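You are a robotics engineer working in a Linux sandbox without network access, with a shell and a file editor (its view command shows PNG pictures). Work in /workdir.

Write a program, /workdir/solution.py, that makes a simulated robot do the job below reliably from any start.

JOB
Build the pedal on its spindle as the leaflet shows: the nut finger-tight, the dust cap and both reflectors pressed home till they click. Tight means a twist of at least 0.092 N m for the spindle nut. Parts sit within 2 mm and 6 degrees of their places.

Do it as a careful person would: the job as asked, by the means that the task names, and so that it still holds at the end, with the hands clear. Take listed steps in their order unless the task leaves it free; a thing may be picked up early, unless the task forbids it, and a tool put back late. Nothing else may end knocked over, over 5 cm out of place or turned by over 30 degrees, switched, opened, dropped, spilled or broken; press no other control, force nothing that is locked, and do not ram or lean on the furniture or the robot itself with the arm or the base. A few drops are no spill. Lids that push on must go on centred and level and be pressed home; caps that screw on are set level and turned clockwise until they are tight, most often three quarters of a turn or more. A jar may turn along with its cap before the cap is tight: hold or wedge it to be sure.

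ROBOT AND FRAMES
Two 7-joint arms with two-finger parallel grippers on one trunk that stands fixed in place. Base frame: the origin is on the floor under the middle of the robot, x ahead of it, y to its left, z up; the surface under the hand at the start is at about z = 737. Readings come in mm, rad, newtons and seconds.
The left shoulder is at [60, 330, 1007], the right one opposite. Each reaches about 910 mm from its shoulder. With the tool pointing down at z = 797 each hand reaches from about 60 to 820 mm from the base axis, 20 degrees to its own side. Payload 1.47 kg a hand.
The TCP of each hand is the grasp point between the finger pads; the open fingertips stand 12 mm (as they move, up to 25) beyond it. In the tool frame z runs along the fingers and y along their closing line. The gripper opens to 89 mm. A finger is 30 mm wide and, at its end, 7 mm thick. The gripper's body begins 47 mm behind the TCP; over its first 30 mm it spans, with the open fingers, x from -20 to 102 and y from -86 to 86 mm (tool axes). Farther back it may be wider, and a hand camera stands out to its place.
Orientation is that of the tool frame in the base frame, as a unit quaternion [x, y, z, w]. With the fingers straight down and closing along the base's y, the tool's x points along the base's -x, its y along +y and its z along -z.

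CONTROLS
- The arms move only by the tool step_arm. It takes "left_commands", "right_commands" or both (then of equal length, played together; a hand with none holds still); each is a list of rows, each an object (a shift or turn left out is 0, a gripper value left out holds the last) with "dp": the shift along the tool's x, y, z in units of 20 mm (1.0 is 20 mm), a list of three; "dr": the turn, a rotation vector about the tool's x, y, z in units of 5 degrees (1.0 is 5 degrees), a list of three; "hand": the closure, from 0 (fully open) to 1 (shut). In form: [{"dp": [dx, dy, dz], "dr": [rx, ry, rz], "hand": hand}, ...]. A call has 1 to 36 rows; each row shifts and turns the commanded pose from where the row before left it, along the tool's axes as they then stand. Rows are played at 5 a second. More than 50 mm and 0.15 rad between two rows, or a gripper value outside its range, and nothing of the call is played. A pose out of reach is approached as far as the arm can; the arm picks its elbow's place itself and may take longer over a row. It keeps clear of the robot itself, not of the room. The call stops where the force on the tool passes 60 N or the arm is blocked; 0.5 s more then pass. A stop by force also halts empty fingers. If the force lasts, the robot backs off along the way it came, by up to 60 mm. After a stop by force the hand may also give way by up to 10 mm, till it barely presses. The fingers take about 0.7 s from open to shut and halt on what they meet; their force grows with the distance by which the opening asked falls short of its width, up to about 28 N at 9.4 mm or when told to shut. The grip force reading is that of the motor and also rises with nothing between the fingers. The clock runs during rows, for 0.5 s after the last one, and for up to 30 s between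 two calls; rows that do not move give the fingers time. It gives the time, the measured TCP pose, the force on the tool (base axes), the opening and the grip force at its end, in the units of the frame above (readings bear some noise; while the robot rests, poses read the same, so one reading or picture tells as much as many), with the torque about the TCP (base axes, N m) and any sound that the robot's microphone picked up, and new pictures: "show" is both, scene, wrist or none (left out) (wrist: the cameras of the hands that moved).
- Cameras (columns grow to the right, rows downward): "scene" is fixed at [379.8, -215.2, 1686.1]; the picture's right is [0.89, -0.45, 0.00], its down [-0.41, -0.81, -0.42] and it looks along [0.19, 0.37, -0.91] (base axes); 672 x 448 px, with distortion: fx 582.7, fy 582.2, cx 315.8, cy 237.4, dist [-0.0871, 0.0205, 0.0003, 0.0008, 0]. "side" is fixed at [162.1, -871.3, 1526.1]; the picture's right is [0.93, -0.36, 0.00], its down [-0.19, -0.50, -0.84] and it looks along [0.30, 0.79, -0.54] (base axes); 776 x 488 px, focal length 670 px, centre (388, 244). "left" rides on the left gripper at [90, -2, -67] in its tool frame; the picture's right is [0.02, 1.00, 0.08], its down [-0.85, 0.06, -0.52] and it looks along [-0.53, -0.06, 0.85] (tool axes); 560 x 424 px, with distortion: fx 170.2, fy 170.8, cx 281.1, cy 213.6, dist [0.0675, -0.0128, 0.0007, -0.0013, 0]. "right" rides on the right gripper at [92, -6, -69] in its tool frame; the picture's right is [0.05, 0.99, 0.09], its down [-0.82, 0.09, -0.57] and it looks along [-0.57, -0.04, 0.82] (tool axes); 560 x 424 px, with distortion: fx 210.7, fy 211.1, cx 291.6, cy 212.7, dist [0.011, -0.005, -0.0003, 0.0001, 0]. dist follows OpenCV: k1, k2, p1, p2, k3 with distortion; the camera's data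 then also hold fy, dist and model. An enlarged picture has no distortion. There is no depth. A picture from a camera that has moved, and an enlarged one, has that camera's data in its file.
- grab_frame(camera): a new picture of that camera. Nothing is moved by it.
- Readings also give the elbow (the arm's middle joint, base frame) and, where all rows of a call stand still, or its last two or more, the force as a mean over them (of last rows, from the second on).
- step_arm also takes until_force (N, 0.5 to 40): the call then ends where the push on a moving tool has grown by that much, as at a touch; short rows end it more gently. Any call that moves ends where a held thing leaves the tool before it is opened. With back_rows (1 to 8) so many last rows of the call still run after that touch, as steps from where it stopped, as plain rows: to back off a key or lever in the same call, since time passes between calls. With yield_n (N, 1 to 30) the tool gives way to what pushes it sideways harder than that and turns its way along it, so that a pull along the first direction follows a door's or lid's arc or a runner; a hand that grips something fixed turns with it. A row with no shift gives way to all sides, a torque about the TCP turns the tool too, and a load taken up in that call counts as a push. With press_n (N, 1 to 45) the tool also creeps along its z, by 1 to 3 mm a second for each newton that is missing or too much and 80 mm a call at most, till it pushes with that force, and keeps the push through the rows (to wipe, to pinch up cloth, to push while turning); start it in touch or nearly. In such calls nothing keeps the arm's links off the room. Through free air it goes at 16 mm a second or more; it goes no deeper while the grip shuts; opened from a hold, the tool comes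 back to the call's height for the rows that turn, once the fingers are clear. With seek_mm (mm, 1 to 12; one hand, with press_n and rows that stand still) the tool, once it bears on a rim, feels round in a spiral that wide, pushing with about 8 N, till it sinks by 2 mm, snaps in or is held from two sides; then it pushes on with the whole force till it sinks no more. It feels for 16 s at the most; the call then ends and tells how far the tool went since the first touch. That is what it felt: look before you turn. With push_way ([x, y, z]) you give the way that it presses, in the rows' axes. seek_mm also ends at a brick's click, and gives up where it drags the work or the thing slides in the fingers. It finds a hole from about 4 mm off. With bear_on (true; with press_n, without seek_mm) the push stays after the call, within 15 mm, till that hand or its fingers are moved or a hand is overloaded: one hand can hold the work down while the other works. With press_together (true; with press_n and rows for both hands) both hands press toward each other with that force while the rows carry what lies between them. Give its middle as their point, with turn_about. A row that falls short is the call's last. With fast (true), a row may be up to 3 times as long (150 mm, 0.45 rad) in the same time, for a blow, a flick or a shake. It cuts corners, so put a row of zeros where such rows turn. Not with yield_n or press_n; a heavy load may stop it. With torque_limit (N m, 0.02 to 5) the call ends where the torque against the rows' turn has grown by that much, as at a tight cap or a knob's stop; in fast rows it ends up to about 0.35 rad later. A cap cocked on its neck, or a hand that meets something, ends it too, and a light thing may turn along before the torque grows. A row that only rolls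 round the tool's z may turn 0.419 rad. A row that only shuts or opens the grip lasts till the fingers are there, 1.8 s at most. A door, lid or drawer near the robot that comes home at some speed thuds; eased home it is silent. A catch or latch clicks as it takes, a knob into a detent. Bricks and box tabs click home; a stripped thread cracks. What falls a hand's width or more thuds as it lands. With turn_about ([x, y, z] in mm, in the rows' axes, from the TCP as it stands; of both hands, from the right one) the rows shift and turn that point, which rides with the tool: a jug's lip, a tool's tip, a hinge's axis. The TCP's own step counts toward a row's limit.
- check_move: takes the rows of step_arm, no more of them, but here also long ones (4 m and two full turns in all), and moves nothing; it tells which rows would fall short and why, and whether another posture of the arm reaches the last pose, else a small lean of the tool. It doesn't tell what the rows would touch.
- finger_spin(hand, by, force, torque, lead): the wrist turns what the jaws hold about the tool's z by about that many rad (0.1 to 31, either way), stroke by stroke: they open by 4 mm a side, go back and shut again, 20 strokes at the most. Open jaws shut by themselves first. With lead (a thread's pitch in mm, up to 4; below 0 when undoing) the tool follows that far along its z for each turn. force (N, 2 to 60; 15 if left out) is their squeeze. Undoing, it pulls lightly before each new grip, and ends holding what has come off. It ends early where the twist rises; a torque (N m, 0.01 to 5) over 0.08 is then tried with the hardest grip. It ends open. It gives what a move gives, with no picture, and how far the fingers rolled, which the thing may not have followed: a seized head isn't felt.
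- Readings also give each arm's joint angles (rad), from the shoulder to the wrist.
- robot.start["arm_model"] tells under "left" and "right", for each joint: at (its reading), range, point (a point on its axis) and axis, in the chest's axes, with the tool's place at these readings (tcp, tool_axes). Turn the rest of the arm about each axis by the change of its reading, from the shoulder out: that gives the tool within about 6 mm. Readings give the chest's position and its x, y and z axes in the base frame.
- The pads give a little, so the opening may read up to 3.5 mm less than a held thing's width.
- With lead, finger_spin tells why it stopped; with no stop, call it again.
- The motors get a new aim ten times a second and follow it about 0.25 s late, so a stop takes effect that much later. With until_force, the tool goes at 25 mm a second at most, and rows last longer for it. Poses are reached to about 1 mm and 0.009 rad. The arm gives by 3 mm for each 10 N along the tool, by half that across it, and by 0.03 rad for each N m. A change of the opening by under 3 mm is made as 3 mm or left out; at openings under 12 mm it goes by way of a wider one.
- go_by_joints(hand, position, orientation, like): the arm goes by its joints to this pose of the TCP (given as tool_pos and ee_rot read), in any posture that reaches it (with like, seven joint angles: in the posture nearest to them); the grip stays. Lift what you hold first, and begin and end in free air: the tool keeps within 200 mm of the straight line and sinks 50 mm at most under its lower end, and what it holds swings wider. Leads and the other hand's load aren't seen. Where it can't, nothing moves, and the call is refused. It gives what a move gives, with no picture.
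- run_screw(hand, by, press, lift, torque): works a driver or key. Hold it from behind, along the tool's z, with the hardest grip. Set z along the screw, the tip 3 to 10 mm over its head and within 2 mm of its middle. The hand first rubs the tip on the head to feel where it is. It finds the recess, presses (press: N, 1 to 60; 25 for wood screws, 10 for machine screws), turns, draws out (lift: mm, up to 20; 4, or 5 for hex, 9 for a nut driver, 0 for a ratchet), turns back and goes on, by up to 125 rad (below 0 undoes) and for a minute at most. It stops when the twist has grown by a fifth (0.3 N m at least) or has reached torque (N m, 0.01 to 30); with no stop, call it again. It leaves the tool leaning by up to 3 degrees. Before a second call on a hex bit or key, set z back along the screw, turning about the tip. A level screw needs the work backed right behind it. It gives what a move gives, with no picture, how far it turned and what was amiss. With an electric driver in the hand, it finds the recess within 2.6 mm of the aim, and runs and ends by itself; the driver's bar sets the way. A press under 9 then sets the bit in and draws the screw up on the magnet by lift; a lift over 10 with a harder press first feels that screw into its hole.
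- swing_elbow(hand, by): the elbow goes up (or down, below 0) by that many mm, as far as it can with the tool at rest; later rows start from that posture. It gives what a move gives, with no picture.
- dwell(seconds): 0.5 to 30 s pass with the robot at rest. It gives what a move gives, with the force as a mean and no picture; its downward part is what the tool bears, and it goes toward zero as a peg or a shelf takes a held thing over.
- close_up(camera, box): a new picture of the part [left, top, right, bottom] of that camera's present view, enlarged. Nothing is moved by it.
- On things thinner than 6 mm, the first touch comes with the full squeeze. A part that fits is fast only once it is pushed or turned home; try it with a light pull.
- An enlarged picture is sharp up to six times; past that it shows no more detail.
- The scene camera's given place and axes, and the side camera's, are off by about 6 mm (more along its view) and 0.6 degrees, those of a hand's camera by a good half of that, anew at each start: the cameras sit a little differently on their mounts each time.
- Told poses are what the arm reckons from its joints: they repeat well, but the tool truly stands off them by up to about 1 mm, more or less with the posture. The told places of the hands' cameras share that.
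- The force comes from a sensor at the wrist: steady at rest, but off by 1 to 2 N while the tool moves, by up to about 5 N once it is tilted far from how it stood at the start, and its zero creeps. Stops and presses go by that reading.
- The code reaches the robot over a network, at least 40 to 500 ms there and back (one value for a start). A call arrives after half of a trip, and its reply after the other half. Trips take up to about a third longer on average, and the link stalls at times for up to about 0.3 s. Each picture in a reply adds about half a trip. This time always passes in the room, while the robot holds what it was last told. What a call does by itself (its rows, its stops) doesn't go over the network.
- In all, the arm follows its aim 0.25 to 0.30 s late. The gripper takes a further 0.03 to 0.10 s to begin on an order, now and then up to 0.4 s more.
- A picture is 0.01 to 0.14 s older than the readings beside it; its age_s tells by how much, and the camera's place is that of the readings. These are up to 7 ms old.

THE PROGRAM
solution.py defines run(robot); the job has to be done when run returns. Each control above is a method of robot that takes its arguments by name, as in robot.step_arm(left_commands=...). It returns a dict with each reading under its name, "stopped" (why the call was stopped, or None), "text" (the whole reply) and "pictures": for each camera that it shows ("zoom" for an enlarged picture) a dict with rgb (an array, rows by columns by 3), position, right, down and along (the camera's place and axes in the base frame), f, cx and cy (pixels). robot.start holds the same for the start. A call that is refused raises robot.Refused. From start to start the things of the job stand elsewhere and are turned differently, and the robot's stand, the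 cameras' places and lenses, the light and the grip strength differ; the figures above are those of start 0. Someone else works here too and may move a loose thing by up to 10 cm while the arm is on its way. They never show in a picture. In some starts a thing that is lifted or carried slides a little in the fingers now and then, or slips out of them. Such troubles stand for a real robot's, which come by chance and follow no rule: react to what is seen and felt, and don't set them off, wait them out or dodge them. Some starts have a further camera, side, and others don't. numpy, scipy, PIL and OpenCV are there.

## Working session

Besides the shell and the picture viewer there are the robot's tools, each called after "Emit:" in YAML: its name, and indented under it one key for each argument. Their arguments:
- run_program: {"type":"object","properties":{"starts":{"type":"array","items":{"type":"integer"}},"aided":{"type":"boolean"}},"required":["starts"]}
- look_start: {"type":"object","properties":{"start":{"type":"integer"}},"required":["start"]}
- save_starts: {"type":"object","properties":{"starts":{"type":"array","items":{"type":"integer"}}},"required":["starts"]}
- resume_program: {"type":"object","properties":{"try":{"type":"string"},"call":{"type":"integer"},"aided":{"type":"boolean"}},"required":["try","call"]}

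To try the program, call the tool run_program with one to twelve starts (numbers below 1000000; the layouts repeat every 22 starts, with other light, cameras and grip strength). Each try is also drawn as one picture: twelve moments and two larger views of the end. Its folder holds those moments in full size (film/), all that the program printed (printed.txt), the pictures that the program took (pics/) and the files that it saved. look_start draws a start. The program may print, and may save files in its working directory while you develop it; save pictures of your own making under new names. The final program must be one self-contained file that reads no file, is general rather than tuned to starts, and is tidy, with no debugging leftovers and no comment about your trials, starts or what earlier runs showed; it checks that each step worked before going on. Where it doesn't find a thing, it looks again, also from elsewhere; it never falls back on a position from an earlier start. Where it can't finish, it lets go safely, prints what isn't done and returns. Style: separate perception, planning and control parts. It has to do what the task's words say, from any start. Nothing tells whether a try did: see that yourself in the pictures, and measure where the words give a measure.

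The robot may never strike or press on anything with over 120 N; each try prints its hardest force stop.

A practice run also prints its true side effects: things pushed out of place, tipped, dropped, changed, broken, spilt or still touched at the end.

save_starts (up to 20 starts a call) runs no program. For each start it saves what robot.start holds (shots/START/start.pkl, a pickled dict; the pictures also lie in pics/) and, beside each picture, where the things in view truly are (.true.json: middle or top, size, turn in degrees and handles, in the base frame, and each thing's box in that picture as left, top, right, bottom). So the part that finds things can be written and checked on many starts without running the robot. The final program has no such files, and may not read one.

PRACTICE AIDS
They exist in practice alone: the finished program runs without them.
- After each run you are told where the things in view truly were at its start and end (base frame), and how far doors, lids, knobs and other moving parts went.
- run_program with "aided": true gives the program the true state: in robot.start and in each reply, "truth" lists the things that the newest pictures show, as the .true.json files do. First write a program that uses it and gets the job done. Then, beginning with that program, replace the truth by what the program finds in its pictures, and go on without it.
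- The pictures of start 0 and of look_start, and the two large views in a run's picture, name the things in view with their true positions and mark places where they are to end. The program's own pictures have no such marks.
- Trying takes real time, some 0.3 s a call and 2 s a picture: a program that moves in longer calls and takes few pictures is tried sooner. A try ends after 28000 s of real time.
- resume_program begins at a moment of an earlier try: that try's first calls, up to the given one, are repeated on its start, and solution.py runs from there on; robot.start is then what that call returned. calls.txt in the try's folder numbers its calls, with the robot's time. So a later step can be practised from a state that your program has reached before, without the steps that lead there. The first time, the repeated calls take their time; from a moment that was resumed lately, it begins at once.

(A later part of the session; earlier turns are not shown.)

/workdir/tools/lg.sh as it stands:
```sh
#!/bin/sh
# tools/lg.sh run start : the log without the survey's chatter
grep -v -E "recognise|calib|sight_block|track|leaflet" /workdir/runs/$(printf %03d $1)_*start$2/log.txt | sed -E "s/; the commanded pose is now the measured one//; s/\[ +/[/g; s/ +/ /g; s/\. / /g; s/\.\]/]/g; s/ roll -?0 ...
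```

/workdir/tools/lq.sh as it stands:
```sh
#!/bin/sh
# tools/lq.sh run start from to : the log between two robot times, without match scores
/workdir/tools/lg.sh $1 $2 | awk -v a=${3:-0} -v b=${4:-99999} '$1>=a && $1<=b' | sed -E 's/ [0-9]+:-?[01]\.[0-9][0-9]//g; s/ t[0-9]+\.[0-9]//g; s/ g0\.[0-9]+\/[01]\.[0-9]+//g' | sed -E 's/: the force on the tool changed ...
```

```bash
cd /workdir && echo 18; W=300 tools/lq.sh 34 18 | head -50; echo 13;  W=260 tools/lq.sh 34 13 | awk '/DROP second/{f=1} f' | head -60
```

```text
18
35 size_block [634.43 87.69 747.22] yaw 82.4 0.9541
41 not reached [0.85 -0.89 -0.44] [-0.14 0.07 0.09]
42 transfer seal left cost 7.4 w 23 pick [608 231 774] face 170 lean -0 end [641 85 862] face 157 lean -0 h 57.7 foot [-7 -0 19.36]
66 not reached [1.3 -0.48 0.29] [-0.1 0.12 0.24]
67 loose seal True [600.33 231.33 755.91] [600.33 231.33 753.95] yaw -5.2 table 734.9
67 transfer seal left cost 7.4 w 23 pick [600 231 773] face 175 lean -0 end [634 87 861] face 157 lean -0 h 57.7 foot [0 -0 19.36]
79 work_free True -3.7:-1 -7.2:-1 -10.7:-1 w 22.8
79 transfer seal left cost 6.7 w 23 end [634 87 861] face 157 lean -0 h 57.7 foot [0 -0 19.36]
86 fixture True [634.49 86.66 746.74] yaw -7.6
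86 held d(tool) [-0.32 0.05 0.16] rot [-0.16 -0.21 0.09]
89 held d(tool) [-0.13 -0 0.12] rot [-0.06 -0.16 0.16]
97 press [9 5 1.8] 9.2 8.8:0 w 22.8
105 press [25.8 8 4 ] 26.0 25.8:1 w 22.8
108 touch seal left cost 6.0 w 0 end [628 89 819] face 157 lean 45 foot [-19.07 0 29.27]
118 fixture True [634.52 86.9 746.13] yaw -7.5
118 mounted seal False [1.45 -0.83 56.53] yaw -15.2 high -30
118 touch seal left cost 7.0 w 0 end [628 95 817] face 127 lean 52 foot [-20.03 0 28.36]
127 fixture True [634.84 86.95 746.28] yaw -7.5
127 mounted seal False [1.45 -0.83 56.53] yaw -15.2 high -30
127 touch seal left cost 7.3 w 0 end [633 97 817] face 97 lean 52 foot [-20.03 0 28.36]
136 reply left ['left hand out of reach, approached as far as the arm can: row 3 (row 3: the arm is stretched; short by 6.0 mm and 0.0 rad)'] [659 160 848] face 97 lean 53 w 69.7 F [-1.4 -1.8 -0.3]
137 not reached [-78.73 -10.38 -0.62] [0.4 0.28 -0.09]
139 reply left ['left hand out of reach, approached as far as the arm can: row 3 (row 3: the arm is stretched; short by 6.0 mm and 0.0 rad)'] [659 161 847] face 97 lean 52 w 69.7 F [-1.3 -1.3 -0.4]
147 UNWIND left [1 -8 23 108 -1 70 25]
147 not reached [-165.53 -30.18 234.98] [43.85 -34.74 -71.95]
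156 fixture True [634.73 87.33 746.69] yaw -7.5
156 mounted seal True [0.87 0.73 -2.82] yaw 0.5 tilt 9.5 high 76
156 touch seal left cost 7.3 w 0 end [633 98 818] face 97 lean 52 foot [-20.03 0 28.36]
167 reply left ["stopped in row 17 (left hand) touch] [633 96 850] face 97 lean 53 w 12.9 F [-1.3 -1.9 0.2]
170 SETBACK the hand met something on its way in
170 touch seal left cost 6.2 w 0 end [632 94 819] face 112 lean 45 foot [-19.07 0 29.27]
174 not reached [-1.07 0.37 0.95] [0.11 0.05 0.02]
178 fixture True [634.54 86.82 746.33] yaw -7.6
178 mounted seal False [0.87 0.73 -2.82] yaw 0.5 tilt 9.5 high 76
178 touch seal left cost 6.0 w 0 end [628 90 818] face 157 lean 45 foot [-19.07 0 29.27]
187 fixture True [634.52 86.83 746.48] yaw -7.6
187 mounted seal True [1.26 0.67 -2.36] yaw 0.1 tilt 6.4 high 47
187 touch seal left cost 6.0 w 0 end [628 90 818] face 157 lean 45 foot [-19.07 0 29.27]
196 UNWIND left [4 -7 21 108 -1 70 25]
206 reply left ["stopped in row 18 (left hand) touch] [628 90 847] face 157 lean 45 w 12.9 F [-0.1 -0.5 -0.3]
209 SETBACK the hand met something on its way in
209 touch seal left cost 6.0 w 0 end [628 90 818] face 157 lean 45 foot [-19.07 0 29.27]
213 not reached [-0.31 1.64 -0.14] [0.2 0.42 0.28]
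217 fixture True [634.31 86.96 746.58] yaw -7.6
217 mounted seal True [0.4 -1.05 -1.51] yaw -0.5 tilt 6.6 high -105
217 touch seal left cost 6.0 w 0 end [628 90 818] face 157 lean 45 foot [-19.07 0 29.27]
230 reply left ["stopped in row 19 (left hand) touch] [628 88 843] face 157 lean 45 w 12.9 F [0.1 -0.1 -0.2]
233 SETBACK the hand met something on its way in
233 touch seal left cost 6.0 w 0 end [628 90 818] face 157 lean 45 foot [-19.07 0 29.27]
239 fixture True [634.37 87 746.23] yaw -7.5
13
1160 DROP second reflector [664 -62 938] face 167 lean -0
1160 SETBACK the second reflector is not in the fingers
1165 transfer second reflector right cost 29.1 w 52 pick [636 -54 769] face -99 lean 21 end [421 61 757] face -120 lean 15 foot [-7 -25.81 21.04]
1178 loose second reflector True [636.01 -53.61 742.64] [610.43 -50.15 742.64] yaw 82.3 tilt 90.0 table 727.8
1178 transfer second reflector right cost 31.9 w 52 pick [635 -59 766] face -98 lean 46 end [420 52 752] face -90 lean 52 foot [-13 -25.81 19.54]
1188 reply right ["stopped in row 8 (right hand) touch] [635 -62 770] face -97 lean 46 w 60.1 F [0.2 0.4 0.2]
1190 SETBACK the hand met something on its way in
1190 transfer second reflector right cost 33.9 w 52 pick [635 -59 766] face -98 lean 46 end [420 52 752] face -90 lean 52 foot [-13 -25.81 19.54]
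1198 loose second reflector True [635.94 -51.9 747.04] [610.42 -48.02 747.04] yaw 81.4 tilt 90.0 table 727.8
1198 transfer second reflector right cost 26.3 w 13 pick [662 -56 771] face 171 lean -0 end [447 60 754] face 180 lean -0 foot [-52.41 0 23.69]
1214 loose second reflector True [635.47 -52.6 746.53] [609.96 -48.66 746.53] yaw -98.8 tilt 90.0 table 732.1
1214 transfer second reflector right cost 26.6 w 13 pick [662 -58 770] face 171 lean -0 roll -3 end [447 60 758] face 180 lean -0 foot [-52.41 0 23.69]
1228 work_free True -3.7:-2 -6.6:-2 -9.7:-2 w 12.9
1228 transfer second reflector right cost 18.2 w 13 end [447 60 758] face 180 lean -0 foot [-52.41 0 23.69]
1238 held d(tool) [-1.49 -0.11 0.08] rot [-0.3 -0.14 0.64]
1250 press [30 2 1.8] 19.7 19.6:1 19.7:3 19.6:1 w 12.9
1253 transfer second reflector right cost 13.3 w 13 pick [387 60 758] face 180 lean 60 end [587 -38 875] face 82 lean -30 h 13.9 foot [-16.11 0 18.3 ]
1262 loose second reflector True [423.23 60.3 737.07] [397.42 60.07 737.07] yaw -89.5 tilt 90.0 table 734.6
1262 transfer second reflector right cost 15.1 w 13 pick [396 59 763] face -180 lean 45 roll -2 end [589 -40 871] face 82 lean -45 h 13.9 foot [-17.4 0 19.29]
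1273 work_free True -10.4:0 w 12.9
1273 transfer second reflector right cost 6.5 w 13 end [589 -40 871] face 82 lean -45 h 13.9 foot [-17.4 0 19.29]
1284 fixture True [597.25 26.34 745.04] yaw -6.8 body [0 0 0] yaw 89.0
1284 held d(tool) [-0.96 -0.09 1.32] rot [-0.51 1.03 0.58]
1290 held d(tool) [-0.66 -0.05 0.62] rot [-0.1 2.95 0.01]
1296 press [9 5 1.8] 3.5 2.9:2 3.4:4 3.5:5 3.4:1 w 12.9
1300 press [6 4 1.8] 0.0 -0.2:2 -0.1:3 0.0:6 -0.2:0 w 12.9
1303 press [6 4 1.8] 0.1 -0.1:3 0.1:5 -0.1:0 w 12.9
1306 press [6 4 1.8] 0.0 -0.2:2 0.0:6 -0.2:0 w 12.9
1311 held d(tool) [-2.46 0.04 2.02] rot [-0.11 4.18 -0.05]
1315 press [9 5 1.8] 2.6 2.4:2 2.6:5 2.4:1 w 12.9
1319 press [6 4 1.8] 0.0 0.0:2 0.0:4 0.0:6 -0.2:0 w 12.9
1323 press [6 4 1.8] 0.2 0.1:3 0.2:4 0.0:0 w 12.9
1326 press [6 4 1.8] -0.1 -0.2:3 -0.1:4 -0.3:0 w 12.9
1330 held d(tool) [-0.35 0.04 0.34] rot [-0.04 2.11 -0.19]
1335 press [9 5 1.8] 2.8 2.5:2 2.7:4 2.8:6 2.6:1 w 12.9
1338 press [6 4 1.8] -0.1 -0.2:2 -0.1:5 -0.2:0 w 12.9
1342 press [6 4 1.8] -0.1 -0.2:3 -0.1:6 -0.3:0 w 12.9
1346 press [6 4 1.8] 0.2 -0.1:2 0.0:4 0.2:6 -0.2:0 w 12.9
1350 held d(tool) [-0.33 0.03 0.34] rot [-0.05 2.41 -0.21]
1355 press [9 5 1.8] 2.8 2.8:3 2.8:5 2.6:1 w 12.9
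1358 press [6 4 1.8] 0.1 -0.1:2 0.1:4 -0.1:0 w 12.9
1362 press [6 4 1.8] -0.1 -0.2:3 -0.1:4 -0.3:1 w 12.9
1366 press [6 4 1.8] 0.3 -0.1:2 0.0:4 0.3:6 -0.1:0 w 12.9
1367 SETBACK it did not go on
1367 transfer second reflector right cost 11.3 w 13 end [587 -46 862] face 82 lean -58 roll -1 h 13.9 foot [-22.16 -0.02 23.93]
1373 not reached [-1.16 -0.48 0.4 ] [0.18 0.26 0.04]
1374 fixture True [597.6 26.52 744.67] yaw -6.8 body [0 0 0] yaw 102.9
1374 held d(tool) [-0.06 -0.03 -0.05] rot [-0.12 -1.77 0.16]
1384 held d(tool) [0.47 0.03 -0.43] rot [0.1 1.1 -0.24]
1389 press [9 5 1.8] 2.7 1.6:-1 2.4:1 2.6:4 2.7:5 2.4:0 w 12.9
1394 press [6 4 1.8] 0.0 -0.3:2 -0.2:4 0.0:6 -0.3:0 w 12.9
1397 press [6 4 1.8] -0.1 -0.2:3 -0.1:4 -0.3:0 w 12.9
1400 press [6 4 1.8] -0.1 -0.2:3 -0.1:4 -0.3:0 w 12.9
1405 held d(tool) [0.04 -0 -0.08] rot [0.03 0.8 -0.01]
1410 press [9 5 1.8] 2.9 1.5:0 2.5:2 2.7:5 2.9:7 2.6:1 w 12.9
1414 press [6 4 1.8] -0.2 -0.7:2>1.8 -0.5:4>2.0 -0.2:6>2.3 -0.6:-1>2.0 w 12.9
1417 press [6 4 1.8] 0.0 -0.3:3 0.0:5 -0.2:0 w 12.9
1420 press [6 4 1.8] 0.0 -0.2:2 0.0:6 -0.2:0 w 12.9
1425 held d(tool) [-0.03 0 0.02] rot [0.03 0.37 0.02]
1429 press [9 5 1.8] 2.7 1.4:0 2.5:2 2.7:5 2.5:1 w 12.9
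```

```bash
cd /workdir && grep "mounted seal" runs/034_start18/log.txt | cut -c1-330; W=300 tools/lq.sh 34 18 233 420 | cut -c1-330
```

```text
[109/16/118] mounted seal False [ 1.45 -0.83 56.53] yaw -15.2 tilt 0.0 high -30 v24:0.34 v25:0.40 =0.34 t2.0 [([635.0, 87.0, 823.0], -124.0, 28)]
[115/18/127] mounted seal False [ 1.45 -0.83 56.53] yaw -15.2 tilt 0.0 high -30 v26:0.43 v27:0.42 =0.54 t6.0 [([635.0, 87.0, 823.0], -124.0, 28)]
[132/19/156] mounted seal True [ 0.87  0.73 -2.82] yaw 0.5 tilt 9.5 high 76 v28:0.43 v29:0.39 =0.37 t9.5 [([635.0, 87.0, 823.0], -124.0, 28)]
[147/21/178] mounted seal False [ 0.87  0.73 -2.82] yaw 0.5 tilt 9.5 high 76 v30:0.36 v31:0.37 =0.29 t3.0 [([636.0, 87.0, 821.0], -121.0, 28)]
[153/22/187] mounted seal True [ 1.26  0.67 -2.36] yaw 0.1 tilt 6.4 high 47 v32:0.39 v33:0.44 =0.37 t6.4 [([636.0, 87.0, 821.0], -121.0, 28)]
[172/23/217] mounted seal True [ 0.4  -1.05 -1.51] yaw -0.5 tilt 6.6 high -105 v34:0.31 v35:0.37 =0.32 t6.6 [([635.0, 86.0, 814.0], -116.0, 24)]
[188/24/239] mounted seal False [ 0.4  -1.05 -1.51] yaw -0.5 tilt 6.6 high -105 v36:0.35 v37:0.39 =0.30 t1.8 [([635.0, 87.0, 812.0], -115.0, 22)]
[194/25/248] mounted seal True [ 1.37  0.02 -1.25] yaw -0.2 tilt 4.6 high -19 v38:0.34 v39:0.39 =0.33 t4.6 [([635.0, 87.0, 812.0], -115.0, 22)]
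233 SETBACK the hand met something on its way in
233 touch seal left cost 6.0 w 0 end [628 90 818] face 157 lean 45 foot [-19.07 0 29.27]
239 fixture True [634.37 87 746.23] yaw -7.5
239 mounted seal False [0.4 -1.05 -1.51] yaw -0.5 tilt 6.6 high -105
239 touch seal left cost 7.0 w 0 end [628 95 817] face 127 lean 52 foot [-20.03 0 28.36]
248 fixture True [634.67 87.1 746.38] yaw -7.6
248 mounted seal True [1.37 0.02 -1.25] yaw -0.2 tilt 4.6 high -19
248 transfer red bearing left cost 7.3 w 23 pick [564 -43 774] face 145 lean -0 end [635 87 862] face 157 lean -0 h 53.8 foot [0 -0 20.26]
248 cannot play left hand would fall short: row 7, 8, 9, 13, 23, 24, 25 (row 7: the arm is stretched; short by 4.0 mm and 0.017 rad; another posture of the arm reaches the last pose)
248 cannot play left hand would fall short: row 7, 8, 9, 13, 14 (row 7: the arm is stretched; short by 4.0 mm and 0.017 rad; another posture of the arm reaches the last pose)
248 transfer red bearing left cost 7.4 w 23 pick [564 -43 774] face 175 lean -0 end [635 87 862] face 157 lean -0 h 53.8 foot [0 -0 20.26]
248 cannot play left hand would fall short: row 10, 11, 12, 13, 17, 26, 27, 28, 29 (row 10: joint 7 at its end (1 is at the shoulder); short by 4.0 mm and 0.017 rad; another posture of the arm reaches the last pose)
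248 cannot play left hand would fall short: row 10, 11, 12, 13, 17 (row 10: joint 7 at its end (1 is at the shoulder); short by 4.0 mm and 0.017 rad; another posture of the arm reaches the last pose)
248 transfer red bearing right cost 7.2 w 23 pick [557 -40 774] face 160 lean 45 end [629 83 808] face -143 lean 45 h 0.0 foot [-9.02 0 19.42]
279 loose red bearing True [564.5 -43.09 757.28] [564.5 -43.09 754.42] yaw 4.7 table 735.3
279 transfer red bearing right cost 7.3 w 23 pick [558 -40 775] face 155 lean 45 end [629 83 808] face -143 lean 45 h 0.0 foot [-9.02 0 19.42]
293 work_free True -4.5:-3 -6.5:-3 -9.2:-3 w 22.8
293 transfer red bearing right cost 4.4 w 23 end [629 83 808] face -143 lean 45 h 0.0 foot [-9.02 0 19.42]
299 not reached [0.29 -0.54 1.11] [0.25 0.25 -0.12]
301 not reached [-1.01 0.46 -0.49] [-0.15 -0.18 0.27]
305 not reached [1.22 -0.16 -1.09] [-0.16 -0.17 -0.37]
307 fixture True [634.2 87.52 747.23] yaw -7.5
307 held d(tool) [-0.44 -0.01 0.13] rot [-0.03 0.29 -0.06]
310 held d(tool) [0.01 0.01 -0.02] rot [-0.07 -0.05 -0.01]
318 press [9 5 1.8] 8.9 9.2:0>2.0 w 22.8
338 press [79.9 8 4 ] 59.2 40.0:0 43.7:1 47.9:0 50.3:3 51.8:6 53.3:6 55.1:5 58.3:5 59.2:8 59.1:1 w 22.8
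342 touch red bearing right cost 5.0 w 0 end [631 81 825] face -113 lean 45 foot [-20.35 0 30.55]
347 not reached [1.3 -0.05 0.09] [-0.46 -0.39 -0.23]
351 fixture True [634.51 86.86 747.25] yaw -7.5
351 mounted red bearing True [-0.53 0.55 17.17] yaw -0.3 tilt 14.9 high 133
351 touch red bearing right cost 5.1 w 0 end [627 88 825] face 172 lean 45 foot [-20.35 0 30.55]
384 press [28.8 38 3.5] 14.7 5.2:2 7.3:5 9.3:6 9.6:10 9.8:14 10.4:17 10.7:20 11.1:24>1.5 11.4:28>1.6 11.5:31 13.4:32 13.7:36 14.0:37 14.7:38 14.0:2 w 13.3
404 press [18.2 38 3.5] 11.2 2.1:2 2.3:6 2.8:10 2.9:14 3.0:17 3.3:22(-5,-3) 3.9:25 5.6:27 5.9:30(-4,-3) 6.6:33(-4,-3) 7.2:35 8.6:37 9.6:37 10.6:38 11.2:39 10.6:1 w 12.9
419 press [11 38 3.5] 5.0 3.0:4 3.2:8 3.3:11 3.4:16 3.5:19 4.4:22 4.4:26 4.5:30(-3,-4) 4.6:33(-4,-3) 4.7:37(-4,-4) 5.0:39 4.0:2 w 12.9
```

```bash
cd /workdir && for n in seal "red bearing" "green bearing" nut "dust cap" "first reflector"; do echo "== $n"; grep -h "mounted $n" runs/03[0-4]_*/log.txt | sed -E 's/.*mounted [a-z ]+ (True|False) \[ *[-0-9.]+ +[-0-9.]+ +([-0-9.]+) *\].*=([-0-9.]+) t([0-9.]+).*/\1 \2 \3 \4/' | awk '{printf "%s%.0f:%s(%.0f) ", ($1=="True"?"":"F"), $2, $3, $4}'; echo; done; sed -n 1,180p src/30_vision.py
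```

```text
== seal
31:0.85(3) 0:0.77(5) 32:0.80(10) -0:0.80(4) 35:0.84(3) 12:0.73(13) 9:0.74(7) 5:0.62(7) 0:0.79(2) 15:0.77(6) 11:0.73(11) 0:0.76(1) 30:0.82(2) 23:0.48(13) 14:0.81(10) 11:0.73(12) 7:0.79(9) 1:0.80(5) 33:0.86(3) -0:0.79(4) 32:0.82(2) 1:0.77(5) 40:0.42(7) 13:0.81(2) 1:0.82(2) 33:0.82(2) 0:0.74(4) 34:0.87(1) 0:0.75(4) 16:0.74(4) 1:0.71(0) 32:0.82(10) 8:0.81(11) -0:0.82(2) 30:0.81(2) 0:0.79(3) 33:0.77(9) -0:0.79(4) 31:0.78(1) 0:0.80(3) 32:0.75(3) -1:0.80(4) 30:0.76(4) 2:0.76(6) 2:0.69(7) 1:0.76(3) 37:0.77(10) 1:0.84(2) F57:0.34(2) F57:0.54(6) -3:0.37(10) F-3:0.29(3) -2:0.37(6) -2:0.32(7) F-2:0.30(2) -1:0.33(5) 
== red bearing
10:0.95(8) 8:0.91(7) 8:0.91(6) -0:0.92(0) 0:0.92(2) 11:0.91(1) 0:0.90(1) 10:0.85(7) 0:0.90(3) 10:0.94(0) 5:0.92(5) 1:0.94(3) 8:0.94(8) -0:0.90(1) 9:0.95(7) 4:0.93(4) -0:0.93(1) 7:0.93(6) 0:0.92(4) 10:0.94(2) 0:0.93(1) 11:0.94(3) 7:0.93(6) 1:0.93(2) 11:0.93(2) 3:0.92(3) 1:0.92(4) 10:0.90(4) -0:0.93(1) 11:0.93(1) -1:0.91(0) 10:0.91(2) 1:0.92(2) 10:0.93(4) 0:0.92(1) 5:0.95(5) -1:0.92(2) 10:0.85(6) 8:0.96(8) 0:0.92(1) 10:0.90(1) 0:0.89(1) 17:0.95(15) 0:0.94(0) 
== green bearing
14:0.80(0) 7:0.92(2) 6:0.88(1) 6:0.78(1) 0:0.85(1) 12:0.85(3) -0:0.85(1) 13:0.81(0) 7:0.89(1) 7:0.92(1) 7:0.76(0) 7:0.88(2) 0:0.85(1) 13:0.77(0) 0:0.79(0) 15:0.78(0) 1:0.88(3) 14:0.82(1) 8:0.90(2) 0:0.92(1) 15:0.71(3) 0:0.85(1) 14:0.81(0) 0:0.84(1) 13:0.82(0) 0:0.87(1) 14:0.86(0) 0:0.85(1) 16:0.81(0) 7:0.89(2) 7:0.79(2) 6:0.89(3) 0:0.96(1) 13:0.76(1) 6:0.83(1) -0:0.86(2) 14:0.80(1) 0:0.85(1) 12:0.88(0) 0:0.86(0) 15:0.73(1) 0:0.85(1) 13:0.85(0) -0:0.88(1) 15:0.84(1) 0:0.86(1) 
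== nut
9:0.58(0) 0:0.59(0) 8:0.67(0) 0:0.74(0) 8:0.60(1) 0:0.70(0) 8:0.61(1) 6:0.58(2) 1:0.68(1) 0:0.76(1) 7:0.55(0) 1:0.67(1) 8:0.48(1) 0:0.66(1) 7:0.59(0) 0:0.70(1) 7:0.64(0) 1:0.74(0) 7:0.61(0) 1:0.69(0) 6:0.66(0) 0:0.75(0) 8:0.66(1) 0:0.68(1) 7:0.59(0) 0:0.65(0) 7:0.62(0) 0:0.59(1) 9:0.64(1) 0:0.64(0) 9:0.61(1) 0:0.68(0) 
== dust cap
2:0.81(0) 1:0.80(0) 2:0.67(1) 1:0.69(1) 2:0.86(0) 1:0.77(1) 2:0.82(1) 0:0.84(0) 2:0.81(0) 1:0.73(2) 2:0.86(0) 1:0.82(0) 1:0.86(0) 1:0.88(0) 2:0.83(1) 1:0.82(0) 2:0.81(0) 1:0.87(0) 2:0.87(0) 1:0.87(0) 2:0.76(1) 1:0.78(1) 2:0.82(1) 0:0.82(0) 2:0.82(0) 1:0.81(0) 2:0.80(1) 1:0.82(0) 
== first reflector
1:0.85(1) -1:0.80(1) 1:0.90(1) -0:0.87(0) 1:0.82(3) 0:0.83(0) 1:0.86(1) 1:0.82(0) 1:0.79(1) 1:0.69(0) 1:0.84(0) 1:0.80(0) 1:0.80(0) 1:0.86(0) 1:0.79(1) 1:0.82(0) 1:0.82(1) 1:0.83(0) 1:0.83(0) 1:0.76(1) 2:0.83(0) 2:0.82(0) 1:0.79(1) 1:0.62(2) 1:0.83(0) 1:0.85(0) 1:0.77(1) 1:0.80(0) 1:0.81(1) 0:0.89(1) 1:0.74(2) 1:0.87(1) 2:0.80(2) 1:0.89(0) 2:0.54(2) 1:0.86(1) 1:0.77(1) 1:0.77(1) 1:0.86(1) 1:0.88(1) 1:0.84(0) 1:0.74(2) 1:0.89(0) 1:0.88(1) 1:0.87(1) 1:0.85(0) 1:0.80(1) 1:0.80(1) 1:0.89(1) 1:0.81(0) 1:0.85(1) 1:0.72(1) 1:0.83(1) 1:0.78(1) 1:0.84(1) 2:0.83(1) 1:0.87(1) 1:0.88(0) 0:0.82(0) 1:0.79(1) 1:0.82(2) 2:0.80(1) 2:0.87(1) 1:0.77(3) 1:0.84(0) 1:0.83(1) 1:0.78(0) 1:0.78(0) 1:0.89(0) 0:0.85(0) 1:0.86(0) 1:0.89(1) 1:0.85(1) 1:0.77(1) 1:0.65(1) 1:0.86(1) 1:0.84(1) 1:0.77(1) 1:0.83(0) 2:0.87(0) 1:0.90(1) 2:0.84(2) 1:0.80(1) 1:0.70(1) 1:0.80(1) 2:0.85(1) 1:0.84(1) 1:0.84(2) 1:0.85(1) 1:0.89(1) 1:0.88(1) 2:0.86(2) 1:0.79(1) 0:0.67(0) -1:0.76(0) 1:0.87(0) 1:0.86(0) 1:0.88(0) 1:0.79(0) 1:0.80(0) 1:0.81(1) 2:0.84(1) 1:0.72(3) 1:0.85(0) 1:0.81(1) 1:0.79(1) 1:0.85(0) -0:0.84(0) 1:0.84(0) -0:0.85(0) 1:0.73(1) -0:0.78(0) 2:0.79(0) -0:0.85(0) 1:0.70(2) 1:0.69(1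) 1:0.73(0) 1:0.87(1) 1:0.81(0) 1:0.72(1) 1:0.66(1) 1:0.82(1) 1:0.79(1) 1:0.83(0) 1:0.45(2) 1:0.56(1) 1:0.82(2) 2:0.71(1) 1:0.82(1) 1:0.75(0) 2:0.78(0) 1:0.80(1) 1:0.77(1) 1:0.69(0) 1:0.81(1) 0:0.80(1) 1:0.86(1) 1:0.79(1) 1:0.74(1) 1:0.80(2) 1:0.85(0) 1:0.84(0) 1:0.75(2) 2:0.86(1) 1:0.79(0) 1:0.87(1) 1:0.77(0) 1:0.86(0) 1:0.83(0) 1:0.66(1) 1:0.77(0) 1:0.84(1) 1:0.78(1) 1:0.82(2) 1:0.86(0) 1:0.87(1) 2:0.83(2) 1:0.82(1) 1:0.77(2) 1:0.83(1) 2:0.88(1) 1:0.76(2) 1:0.88(0) 1:0.89(0) 1:0.89(0) 1:0.89(0) 1:0.87(0) 1:0.85(1) 1:0.59(1) 1:0.86(1) 1:0.85(1) 1:0.85(0) 2:0.78(0) 1:0.73(1) 1:0.85(0) 1:0.77(2) 1:0.89(0) 2:0.79(1) 1:0.85(2) 1:0.87(0) 1:0.88(0) 2:0.83(0) 1:0.77(1) 1:0.87(0) 1:0.89(1) 1:0.89(0) 1:0.88(0) 1:0.81(0) 1:0.87(0) 1:0.72(1) 2:0.87(1) 1:0.88(0) 1:0.89(0) 2:0.84(0) 2:0.80(0) 1:0.82(1) 0:0.84(1) 2:0.76(1) 1:0.59(1) 1:0.87(0) 1:0.88(0) 1:0.87(0) 2:0.83(2) 1:0.83(0) 1:0.90(0) 1:0.90(0) 1:0.88(0) 1:0.82(0) 1:0.87(0) 1:0.87(0) 1:0.89(0) 1:0.67(1) 1:0.88(0) 1:0.87(1) 2:0.84(1) -0:0.84(0) 2:0.70(3) -0:0.78(0) 1:0.77(2) 0:0.86(0) 

# ---------------------------------------------------------------------------------------------
# Perception: matching shapes to pictures
# ---------------------------------------------------------------------------------------------

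class View:
    """A picture without distortion, the pose of its camera, and the (shape, pose) of each finger in it."""

    def __init__(self, picture, pose, blockers=()):
        self.rgb = picture["rgb"].astype(np.float32)
        self.size = np.array(self.rgb.shape[1::-1])
        self.focal, self.centre = picture["f"], np.array([picture["cx"], picture["cy"]]) - 0.5
        self.pose, self.blockers = pose, list(blockers)
        self.fields = {}

    @property
    def eye(self):
        return place(self.pose)

    def grain(self, points):
        """The size of a pixel at these points."""
        return np.maximum((points - self.eye) @ self.pose[:3, 2], 1.0) / self.focal

    def project(self, points):
        return ((points - self.eye) @ self.pose[:3, :2]) / self.grain(points)[..., None] + self.centre

    def cast(self, pixels, point, normal=UP):
        """Where the rays through these pixels meet a plane."""
        rays = (pixels - self.centre) / self.focal @ self.pose[:3, :2].T + self.pose[:3, 2]
        return self.eye + rays * ((point - self.eye) @ normal / (rays @ normal))[..., None]

    def shows(self, points):
        pixels = self.project(points)
        return ((pixels > 3) & (pixels < self.size - 4)).all(-1)

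    def edge_field(self, shrink):
        """Edges of the shrunk picture as complex numbers: twice their direction, and a strength up to 1."""
        if shrink not in self.fields:
            small = cv2.resize(self.rgb, None, fx=1 / shrink, fy=1 / shrink, interpolation=cv2.INTER_AREA)
            small = 22 * np.sqrt(cv2.GaussianBlur(small, (0, 0), 0.5 + 0.5 / shrink) + 10)
            slope = (cv2.Scharr(small, -1, 1, 0) + 1j * cv2.Scharr(small, -1, 0, 1)) / 32
            field = (slope ** 2).sum(-1)
            self.fields[shrink] = (field / (abs(field) + 25)).astype(np.complex64)
        return self.fields[shrink]


def sample(image, pixels):
    pixels = np.asarray(pixels, np.float32)
    return cv2.remap(image, pixels[..., 0], pixels[..., 1], cv2.INTER_LINEAR, borderMode=cv2.BORDER_REPLICATE)


def unblocked(view, points, blockers=()):
    """Which points are in the picture and not behind one of the blockers, each a (shape, pose)."""
    seen = view.shows(points)
    for shape, pose in [*view.blockers, *blockers]:
        back = inverse(pose)
        seen[seen] = ~shape.hides(apply(back, points[seen]), apply(back, view.eye))
    return seen


class Trace:
    """The edges that a shape in a given pose should show in one view."""

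    def __init__(self, view, shape, pose, blockers=()):
        points, tangents, contour = shape.outline(apply(inverse(pose), view.eye))
        points = apply(pose, points)
        seen = unblocked(view, points, blockers)
        self.view, self.points, self.tangents = view, points[seen], tangents[seen] @ pose[:3, :3].T
        foreshortening = length(np.cross(unit(self.tangents), unit(self.points - view.eye)))
        self.weights = np.where(contour[seen], 1.0, 0.5) * foreshortening

    def drawn(self, motion=np.eye(4)):
        """The moved points, their pixels and the edges' normals in the picture."""
        points = apply(motion, self.points)
        pixels = self.view.project(points)
        along = self.view.project(apply(motion, self.points + 0.1 * self.tangents)) - pixels
        return points, pixels, unit(along[:, ::-1] * [1, -1])

    def best_shift(self, shrink, reach):
        """How well the edges agree with the picture (up to 1) at the best shift within reach, in pixels."""
        if len(self.points) < 8:
            return 0.0, np.zeros(2)
        some = np.linspace(0, len(self.points) - 1, min(len(self.points), 200)).astype(int)
        _, pixels, normals = self.drawn()
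        cols, rows = ((pixels[some] + 0.5) / shrink).astype(int).T
        steps = int(np.ceil(reach / shrink))
        field = np.pad(self.view.edge_field(shrink), (steps, steps + 1))
        windows = np.lib.stride_tricks.sliding_window_view(field, (2 * steps + 1,) * 2)[rows, cols]
        expected = self.weights[some] * (normals[some] @ [1, -1j]) ** 2 / self.weights[some].sum()
        scores = np.einsum("i,ijk->jk", expected.astype(np.complex64), windows).real
        row, col = np.unravel_index(scores.argmax(), scores.shape)
        return float(scores[row, col]), (np.array([col, row]) - steps) * shrink

    def gaps(self, motion, reach):
        """For each moved point: itself, the way across its edge, the mm to the picture's edge, and a weight."""
        points, pixels, normals = self.drawn(motion)
        grain = self.view.grain(points)
        step, ticks = max(reach / np.median(grain) / 8, 0.35), np.arange(-9, 10)
        image = cv2.GaussianBlur(self.view.rgb, (0, 0), max(0.6, 0.7 * step))
        line = pixels[:, None] + step * ticks[:, None] * normals[:, None]
        colours = sum(sample(image, line + side * normals[:, None, ::-1] * [1, -1]) for side in (-2, 0, 2)) / 3
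        slope = length(colours[:, 2:] - colours[:, :-2]) / (2 * step)
        before, here, after = slope[:, :-2], slope[:, 1:-1], slope[:, 2:]
        peaks = here * ((here >= after) & (here > before))
        best = np.arange(len(points)), np.argmax(np.sqrt(peaks) * np.exp(-0.5 * (ticks[2:-2] / 6) ** 2), 1)
        between = 0.5 * (before - after)[best] / np.minimum((before - 2 * here + after)[best], -1e-6)
        gaps = (ticks[2:-2][best[1]] + np.clip(between, -0.5, 0.5)) * step * grain
        strength = (peaks[best] * max(1.0, step)) ** 2
        weights = self.weights * strength / (strength + 9) / (1 + (gaps / (2.8 * step * grain)) ** 2) ** 2
        across = normals @ self.view.pose[:3, :2].T
        across -= np.outer(dot(normals, pixels - self.view.centre) / self.view.focal, self.view.pose[:3, 2])
        return points, across, gaps, weights / (0.025 + 1.6 * grain ** 2)


def fit(traces, pivot, spread, reach):
    """The motion that lays the traces on the pictures' edges, found within about reach mm.

    The spread tells how far it may go: shifts along and turns about the pivot's axes, and growth.
    """
    spread, values = np.append(spread, [1e-6] * (7 - len(spread))), np.zeros(7)
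    traces = [trace for trace in traces if len(trace.points) >= 8]
    motion, back = np.eye(4), inverse(pivot)
    for now in np.geomspace(reach, 0.25, 7) if traces else ():
        points, across, gaps, weights = map(np.concatenate, zip(*[trace.gaps(motion, now) for trace in traces]))
        points, across = apply(back, points) - values[:3], across @ pivot[:3, :3]
        slopes = np.column_stack([across, np.radians(np.cross(points, across)), dot(points, across)]) * spread
        normal = slopes.T @ (slopes * weights[:, None]) + np.eye(7)
        values += spread * np.linalg.solve(normal, slopes.T @ (weights * gaps) - values / spread)
        motion = pivot @ nudge(values) @ grown(1 + values[6]) @ back
    return motion


def agreement(view, shape, pose, blockers=()):
    """How well the picture shows the shape in just this pose, from about 0 to 1."""
    shrink = max(1, round(0.3 / view.grain(apply(pose, shape.middle))))
    return Trace(view, shape, pose, blockers).best_shift(shrink, 0)[0]


def refine(views, shape, pose, spread, reach, blockers=(), axes=np.eye(4)):
    """The pose that fits these views best, starting from one that is nearly right."""
    for now in (reach, min(reach, 0.6)):
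        pivot = placed(axes, apply(pose, shape.middle))
        pose = fit([Trace(view, shape, pose, blockers) for view in views], pivot, spread, now) @ pose
    return pose


def match(view, shape, guesses, radius, spread, blockers=(), axes=np.eye(4), level=True):
    """Slides each guess up to radius mm, level or across the view, and refines the best: (agreement, pose)."""
    found = []
    for guess in guesses:
        middle = apply(guess, shape.middle)
        grain = view.grain(middle)
        shrink = max(1, round(np.clip(shape.radius / 32, 0.45, 5) / grain))
        score, offset = Trace(view, shape, guess, blockers).best_shift(shrink, radius / grain)
        target = view.cast(view.project(middle) + offset, middle, UP if level else unit(middle - view.eye))
        found.append((score, shift(*target - middle) @ guess, 2.2 * shrink * grain))
    poses = [refine([view], shape, pose, spread, reach, blockers, axes)
             for _, pose, reach in sorted(found, key=lambda entry: -entry[0])[:3]]
    return best_of((agreement(view, shape, pose, blockers), pose) for pose in poses)


def camera_error(sightings):
    """The motion that takes a hand camera from its told pose to its true one, in the tool frame.

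    Each sighting is a view in the tool frame and the pose of a finger that it shows.
    """
    rows, wanted = [], []
    for view, pose in sightings:
        trace = Trace(view, finger_shape(), pose)
        middle = trace.points.mean(0)
        grain = view.grain(middle)
        _, offset = trace.best_shift(max(1, round(0.8 / grain)), 11 / grain)
        seen = view.cast(view.project(middle) + offset, middle, unit(middle - view.eye))
        rows.append(np.eye(3) - np.outer(*[unit(seen - view.eye)] * 2))
        wanted.append(rows[-1] @ (seen - middle))
    motion = shift(*np.linalg.lstsq(np.vstack(rows), np.concatenate(wanted), rcond=None)[0])
    for reach in (2.0, 0.6):
        traces = [Trace(view, finger_shape(), motion @ pose) for view, pose in sightings]
        motion = fit(traces, traces[0].view.pose, [4, 4, 4, 0.2, 0.2, 0.2], reach) @ motion
    return min(agreement(view, finger_shape(), motion @ pose) for view, pose in sightings), inverse(motion)
```

```bash
cd /workdir && grep -E "held|fixture" runs/034_start13/log.txt | awk -F'[]/]' '$3>=1280 && $3<=1420' | cut -c1-200
```

```text
[1299/150/1284] fixture True [597.25  26.34 745.04] yaw -6.8 tilt 0.0 body [0. 0. 0.] yaw 89.0 tilt 0.0 v167:0.78 v168:0.66 =0.79 t0.2 v167:0.72 v168:0.79 =0.72 t0.3 g0.988/0.987
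[1300/150/1284] held d(tool) [-0.96 -0.09  1.32] rot [-0.51  1.03  0.58] v169:0.81
[1304/150/1290] held d(tool) [-0.66 -0.05  0.62] rot [-0.1   2.95  0.01] v170:0.87
[1349/151/1311] held d(tool) [-2.46  0.04  2.02] rot [-0.11  4.18 -0.05] v171:0.87
[1394/151/1330] held d(tool) [-0.35  0.04  0.34] rot [-0.04  2.11 -0.19] v172:0.90
[1443/151/1350] held d(tool) [-0.33  0.03  0.34] rot [-0.05  2.41 -0.21] v173:0.89
[1502/156/1374] fixture True [597.6   26.52 744.67] yaw -6.8 tilt 0.0 body [0. 0. 0.] yaw 102.9 tilt 0.0 v174:0.86 v175:0.81 =0.81 t0.1 v174:0.41 v175:0.30 =0.24 t0.1 v174:0.75 v175:0.74 =0.74 t0.1 g0
[1506/156/1374] held d(tool) [-0.06 -0.03 -0.05] rot [-0.12 -1.77  0.16] v176:0.90
[1510/156/1384] held d(tool) [ 0.47  0.03 -0.43] rot [ 0.1   1.1  -0.24] v177:0.89
[1556/156/1405] held d(tool) [ 0.04 -0.   -0.08] rot [ 0.03  0.8  -0.01] v178:0.88
```

```bash
cd /workdir && python3 dev/view.py 3 420 34/13:169,170,171,173,176,178 && W=200 tools/lq.sh 34 13 1430 3000 | grep -v "press .6 4" | head -70
```

```text
1444 held d(tool) [-0.07 -0.01 0.07] rot [0.05 0.3 -0 ]
1449 press [9 5 1.8] 2.5 2.1:2 2.3:4 2.5:6 2.2:1 w 12.9
1461 SETBACK it did not go on
1461 transfer second reflector right cost 13.8 w 13 end [605 -46 862] face 96 lean -58 h 13.9 foot [-21.81 -0.03 23.46]
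1466 fixture True [597.73 26.26 745.17] yaw -6.7 body [0 0 0] yaw 115.6
1466 held d(tool) [-0.33 -0.06 0.12] rot [-0.05 -1.74 0.3 ]
1477 held d(tool) [0.46 0.08 -0.35] rot [0.15 0.07 -0.28]
1481 press [9 5 1.8] 3.0 2.8:2 3.0:6 2.9:3 w 12.9
1496 held d(tool) [-0.11 -0.02 0.1 ] rot [-0.04 0.63 0.02]
1501 press [9 5 1.8] 3.3 2.9:1 3.1:4 3.3:7 3.0:1 w 12.9
1516 held d(tool) [0.02 0.01 -0.01] rot [0.02 0.39 -0.07]
1521 press [9 5 1.8] 3.0 2.9:3 3.0:6 2.8:1 w 12.9
1536 held d(tool) [0.06 0 -0.04] rot [-0.01 0.05 -0.01]
1541 press [9 5 1.8] 3.3 2.8:1 3.1:3 3.3:6 3.1:1 w 12.9
1554 SETBACK it did not go on
1554 transfer second reflector right cost 11.4 w 13 end [621 -43 862] face 109 lean -58 h 13.9 foot [-21.71 -0 23.28]
1559 fixture True [597.59 27.19 744.84] yaw -6.6 body [0 0 0] yaw 120.9
1559 held d(tool) [-0.33 -0.06 0.16] rot [-0.11 -1.66 0.32]
1565 held d(tool) [0.22 0.08 -0.1 ] rot [0.1 0.92 -0.29]
1570 press [9 5 1.8] 2.6 2.2:2 2.4:4 2.6:6 2.3:1 w 12.9
1584 held d(tool) [-0 -0 0.01] rot [-0 0.31 -0.09]
1589 press [9 5 1.8] 2.9 2.5:2 2.7:4 2.9:7 2.7:1 w 12.9
1605 held d(tool) [-0.09 0.01 0.09] rot [-0.05 0.54 -0.01]
1610 press [9 5 1.8] 2.5 2.3:1 2.5:3 2.5:5 2.5:7 2.3:3 w 12.9
1625 held d(tool) [-0.05 -0.01 0.04] rot [-0.05 0.22 0.02]
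1630 press [9 5 1.8] 2.5 2.3:2 2.4:4 2.5:6 2.3:1 w 12.9
1641 SETBACK it did not go on
1641 transfer second reflector right cost 13.5 w 13 end [627 -39 862] face 114 lean -58 h 13.9 foot [-21.97 0 23.48]
1646 fixture True [597.72 27.28 745.02] yaw -6.7 body [-0 0 0] yaw 127.1
1646 held d(tool) [-0.1 -0.07 -0 ] rot [-0.12 -1.91 0.25]
1651 held d(tool) [0.3 0.09 -0.2 ] rot [0.14 0.66 -0.26]
1656 press [9 5 1.8] 2.8 2.6:3 2.8:5 2.8:6 2.6:1 w 12.9
1669 held d(tool) [0.05 0.03 -0.03] rot [0.05 0.46 -0.11]
1674 press [9 5 1.8] 3.0 2.8:3 3.0:6 2.7:1 w 12.9
1689 held d(tool) [-0.13 0.02 0.1 ] rot [0.02 0.33 -0.04]
1694 press [9 5 1.8] 2.9 2.3:1 2.6:3 2.9:6 2.7:1 w 12.9
1707 held d(tool) [0.06 0.01 -0.06] rot [0.03 -0.15 -0.06]
1712 press [9 5 1.8] 2.8 2.7:2 2.8:5 2.7:1 w 12.9
1723 SETBACK it did not go on
1723 transfer second reflector right cost 15.3 w 13 end [634 -36 862] face 120 lean -58 h 13.9 foot [-21.78 0.08 23.28]
1729 fixture True [597.4 27.72 744.89] yaw -6.7 body [-0 -0 0] yaw 127.0
1729 held d(tool) [-0.06 -0.03 -0.07] rot [-0.03 -2.34 0.14]
1734 held d(tool) [-0.09 0.06 0.15] rot [0.1 1.42 -0.15]
1739 press [9 5 1.8] 2.6 2.1:1 2.4:4 2.6:6 2.0:0 w 12.9
1752 held d(tool) [0.14 -0.02 -0.11] rot [0.04 0.5 -0.04]
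1757 press [9 5 1.8] 3.0 2.4:2 3.0:5 2.8:1 w 12.9
1770 held d(tool) [0.01 0.02 0.01] rot [0.01 0.55 0.01]
1774 press [9 5 1.8] 2.6 2.3:2 2.6:5 2.5:1 w 12.9
1787 held d(tool) [-0.01 -0 -0.01] rot [0 0.07 0.02]
1792 press [9 5 1.8] 2.6 2.4:1 2.6:6 2.4:1 w 12.9
1802 SETBACK it did not go on
1802 transfer second reflector right cost 17.4 w 13 end [634 -35 862] face 120 lean -58 h 13.9 foot [-21.79 0.09 23.26]
1809 not reached [0.17 0.31 1.15] [0.36 0.05 0.06]
1811 fixture True [597.3 27.65 745.11] yaw -6.7 body [0 0 0] yaw 128.0
1811 held d(tool) [0.05 -0.06 -0.15] rot [-0.06 -2.48 0.21]
1816 held d(tool) [0.05 0.08 0.04] rot [0.11 1.13 -0.17]
1821 press [9 5 1.8] 2.9 2.0:-1 2.5:1 2.8:3 2.9:6 2.7:1 w 12.9
1835 held d(tool) [-0 -0 -0] rot [0.06 0.65 -0.09]
1840 press [9 5 1.8] 3.3 2.9:1 2.9:4 3.3:6 3.1:1 w 12.9
1853 held d(tool) [-0.01 -0.01 0.01] rot [0.03 0.21 -0.01]
1858 press [9 5 1.8] 3.1 2.7:2 2.9:4 3.1:7 2.8:2 w 12.9
1871 held d(tool) [0 0 -0] rot [0.01 0.11 -0 ]
1876 press [9 5 1.8] 3.4 2.5:2 2.8:4 3.4:6 3.2:1 w 12.9
1888 SETBACK it did not go on
1888 SETBACK the second reflector could not be fitted
1888 transfer second reflector right cost 9.5 w 13 end [635 -34 862] face 121 lean -57 h 13.9 foot [-21.7 0.11 23.15]
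1894 fixture True [597.53 27.81 745.16] yaw -6.7 body [0 0 0] yaw 131.8
1894 held d(tool) [0 -0 -0.1] rot [-0.04 -2.61 0.16]
1901 held d(tool) [0.19 0.02 -0.11] rot [0.04 1.13 -0.07]
1906 press [9 5 1.8] 3.0 2.7:1 3.0:3 3.0:6 2.7:1 w 12.9
```

View /tmp/a.png

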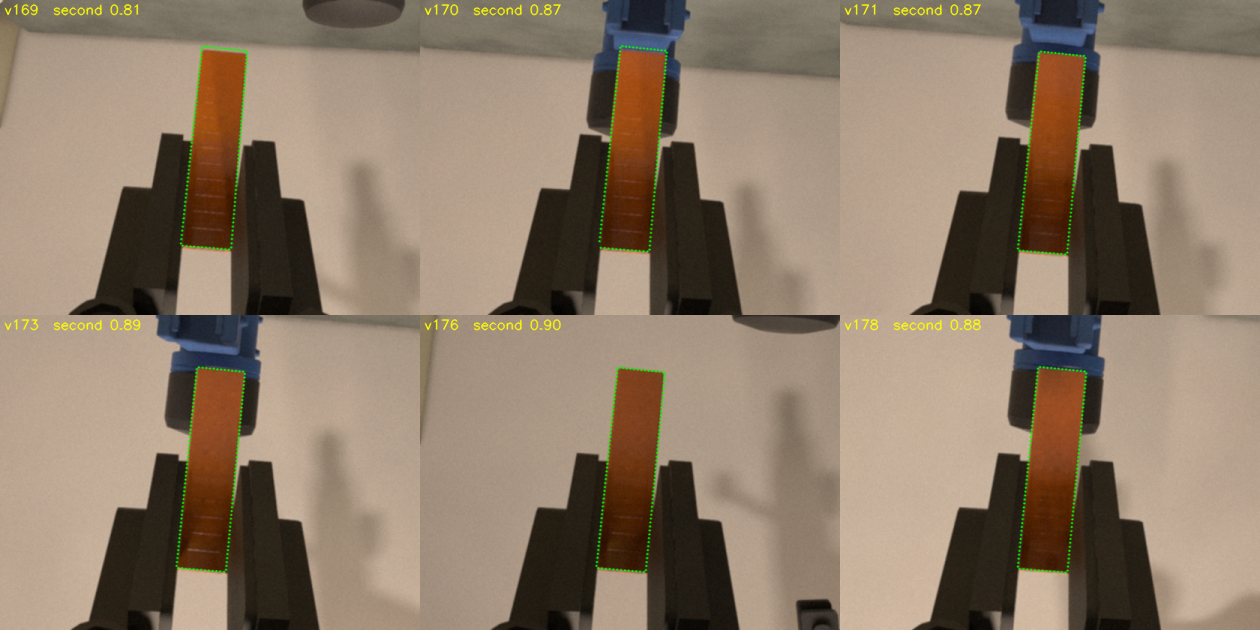

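```bash
cd /workdir && for r in "32 3" "32 6" "32 7" "32 8" "32 9" "34 16" "34 18" "34 13" "33 11" "30 45"; do echo "== $r"; W=200 tools/lq.sh $r | awk '/transfer first reflector/{f=1} f' | grep -E "held d|press .9 5|press .6 4|transfer.*reflector.*w [0-9]+ end" | sed -E 's/^[0-9]+ //; s/press \[9 5 1.8\] ([-0-9.]+).*/T\1/; s/press \[6 4 1.8\] ([-0-9.]+).*/n\1/; s/transfer ([a-z]+) reflector ([a-z]+) cost [0-9.]+ (w [0-9]+).*(lean -?[0-9]+).*/\n\1 \2 \3 \4/; s/held d\(tool\) //' | tr '\n' ' ' | sed 's/ \(first\|second\)/\n\1/g' | cut -c1-330 | head -8; echo; done
```

```text
== 32 3

first right w 4 lean 10 [-0.45 -0.18 -1.05] rot [-0.17 -1.25 0 ] [0.31 -0.32 -0.19] rot [0.34 0.08 0.24] T9.8 
second right w 4 lean 5 [0.29 0.42 0.71] rot [0.07 -0.36 -0.31] [0.34 -0.25 -0.26] rot [0.29 0.05 -0.02] T3.5 [-0.37 -0.12 0.59] rot [0.28 0.4 -0.06] T9.0 

== 32 6

first left w 4 lean 10 [0.24 0.52 -0.78] rot [-0.89 -0.94 -0.12] [0.22 -0.31 -0.12] rot [0.26 0.07 0.51] T9.7 
second left w 4 lean 5 [-0.54 0.07 -0.99] rot [-0.32 -1.4 -0.02] [0.33 -0.13 -0.22] rot [0.21 0.04 -0.06] T9.0 

== 32 7

first right w 4 lean 5 [0.09 0.29 -0.79] rot [-0.6 0.27 -0.13] [0.15 0.18 -0.32] rot [-0.44 -0.21 0.19] T10.6 
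second right w 4 lean 10 [-0.28 -0.52 -0.6 ] rot [-0.01 -0.19 0.6 ] [0.08 0.31 0.1 ] rot [0.41 0.18 -0.16] T9.2 

== 32 8

first right w 5 lean 10 [0.52 0.28 -0.2 ] rot [-0.54 0.75 -0.18] [-0.28 0.06 -0.94] rot [-0.18 -1.53 0.18] T9.2 
second right w 5 lean -0 [0.84 0.11 0.98] rot [-0.34 -0.46 -0.47] [1.08 -0.2 0.23] rot [0.07 -0.81 0.44] T8.8 

== 32 9

first right w 4 lean 5 [0.16 -0.2 -0.49] rot [-0.14 -1.29 0.39] [0.25 -0.14 -0.28] rot [0.11 -0.08 0.19] T9.5 

== 34 16

first right w 4 lean 15 
first right w 51 lean 30 [0.15 0.65 -0.08] rot [0.13 6.69 0.07] 
first left w 13 lean -38 
first right w 13 lean 60 [0.25 0.49 -0.07] rot [-0.2 -0.17 -0.92] 
first left w 4 lean -0 [-0.14 -1.26 -0.3 ] rot [-1.13 -0.14 0.41] [-0.17 -0.05 0.06] rot [-0.02 0.31 -0.01] T9.0 
second right w 4 lean 10 
second right w 4 lean -0 [-0.39 0.17 0.41] rot [-0.36 0.94 -0.45] 

== 34 18

first right w 4 lean 22 
first right w 50 lean -5 
first left w 12 lean -45 
first left w 12 lean -45 [0.64 -0.35 -0.11] rot [-0.65 -2.63 0.57] [0.81 -0.16 -0.7 ] rot [-0.32 -1.35 0.25] T5.3 n0.0 n-0.2 n1.7 
second right w 4 lean 10 
second left w 4 lean 10 [-0.67 0.1 0.29] rot [0.21 0.64 -0.09] [-0.11 -0.15 0.19] rot [0.35 0.13 -0.18] T9.2 

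== 34 13

first right w 5 lean -0 
first left w 5 lean 5 
first left w 5 lean 0 [1.23 -0.24 -0.8 ] rot [0.57 1.34 0.09] 
first right w 5 lean -30 [-0.96 -0.18 -0.54] rot [-0.27 -0.08 -0.2 ] [0.08 -0.01 -0.02] rot [0.12 0.55 0.12] T8.7 
second right w 5 lean -0 
second right w 13 lean -0 [-1.49 -0.11 0.08] rot [-0.3 -0.14 0.64] 
second right w 13 lean -45 [-0.96 -0.09 1.32] rot [-0.51 1.03 0.58] [-0.66 -0.05 0.62] rot [-0.1 2.95 0.01] T3.5 n0.0 n0.1 n0.0 [-2.46 0.04 2.02] rot [-0.11 4.18 -0.05] T2.6 n0.0 n0.2 n-0.1 [-0.35 0.04 0.34] rot [-0.04 2.11 -0.19] T2.8 n-0.1 n-0.1 n0.2 [-0.33 0.03 0.34] rot [-0.05 2.41 -0.21] T2.8 n0.1 n-0.1 n0.3 

== 33 11

== 30 45

first right w 5 lean 15 [0.77 0.26 -0.68] rot [-0.62 -0.26 -0.13] [0.4 0.11 -0.38] rot [-0.21 -0.08 0.16] 
second right w 5 lean 10 [0.4 -0.26 -0.94] rot [-0.03 -0.23 0.27] [0.13 -0.2 -0.07] rot [0.33 0.09 -0.12] 
```

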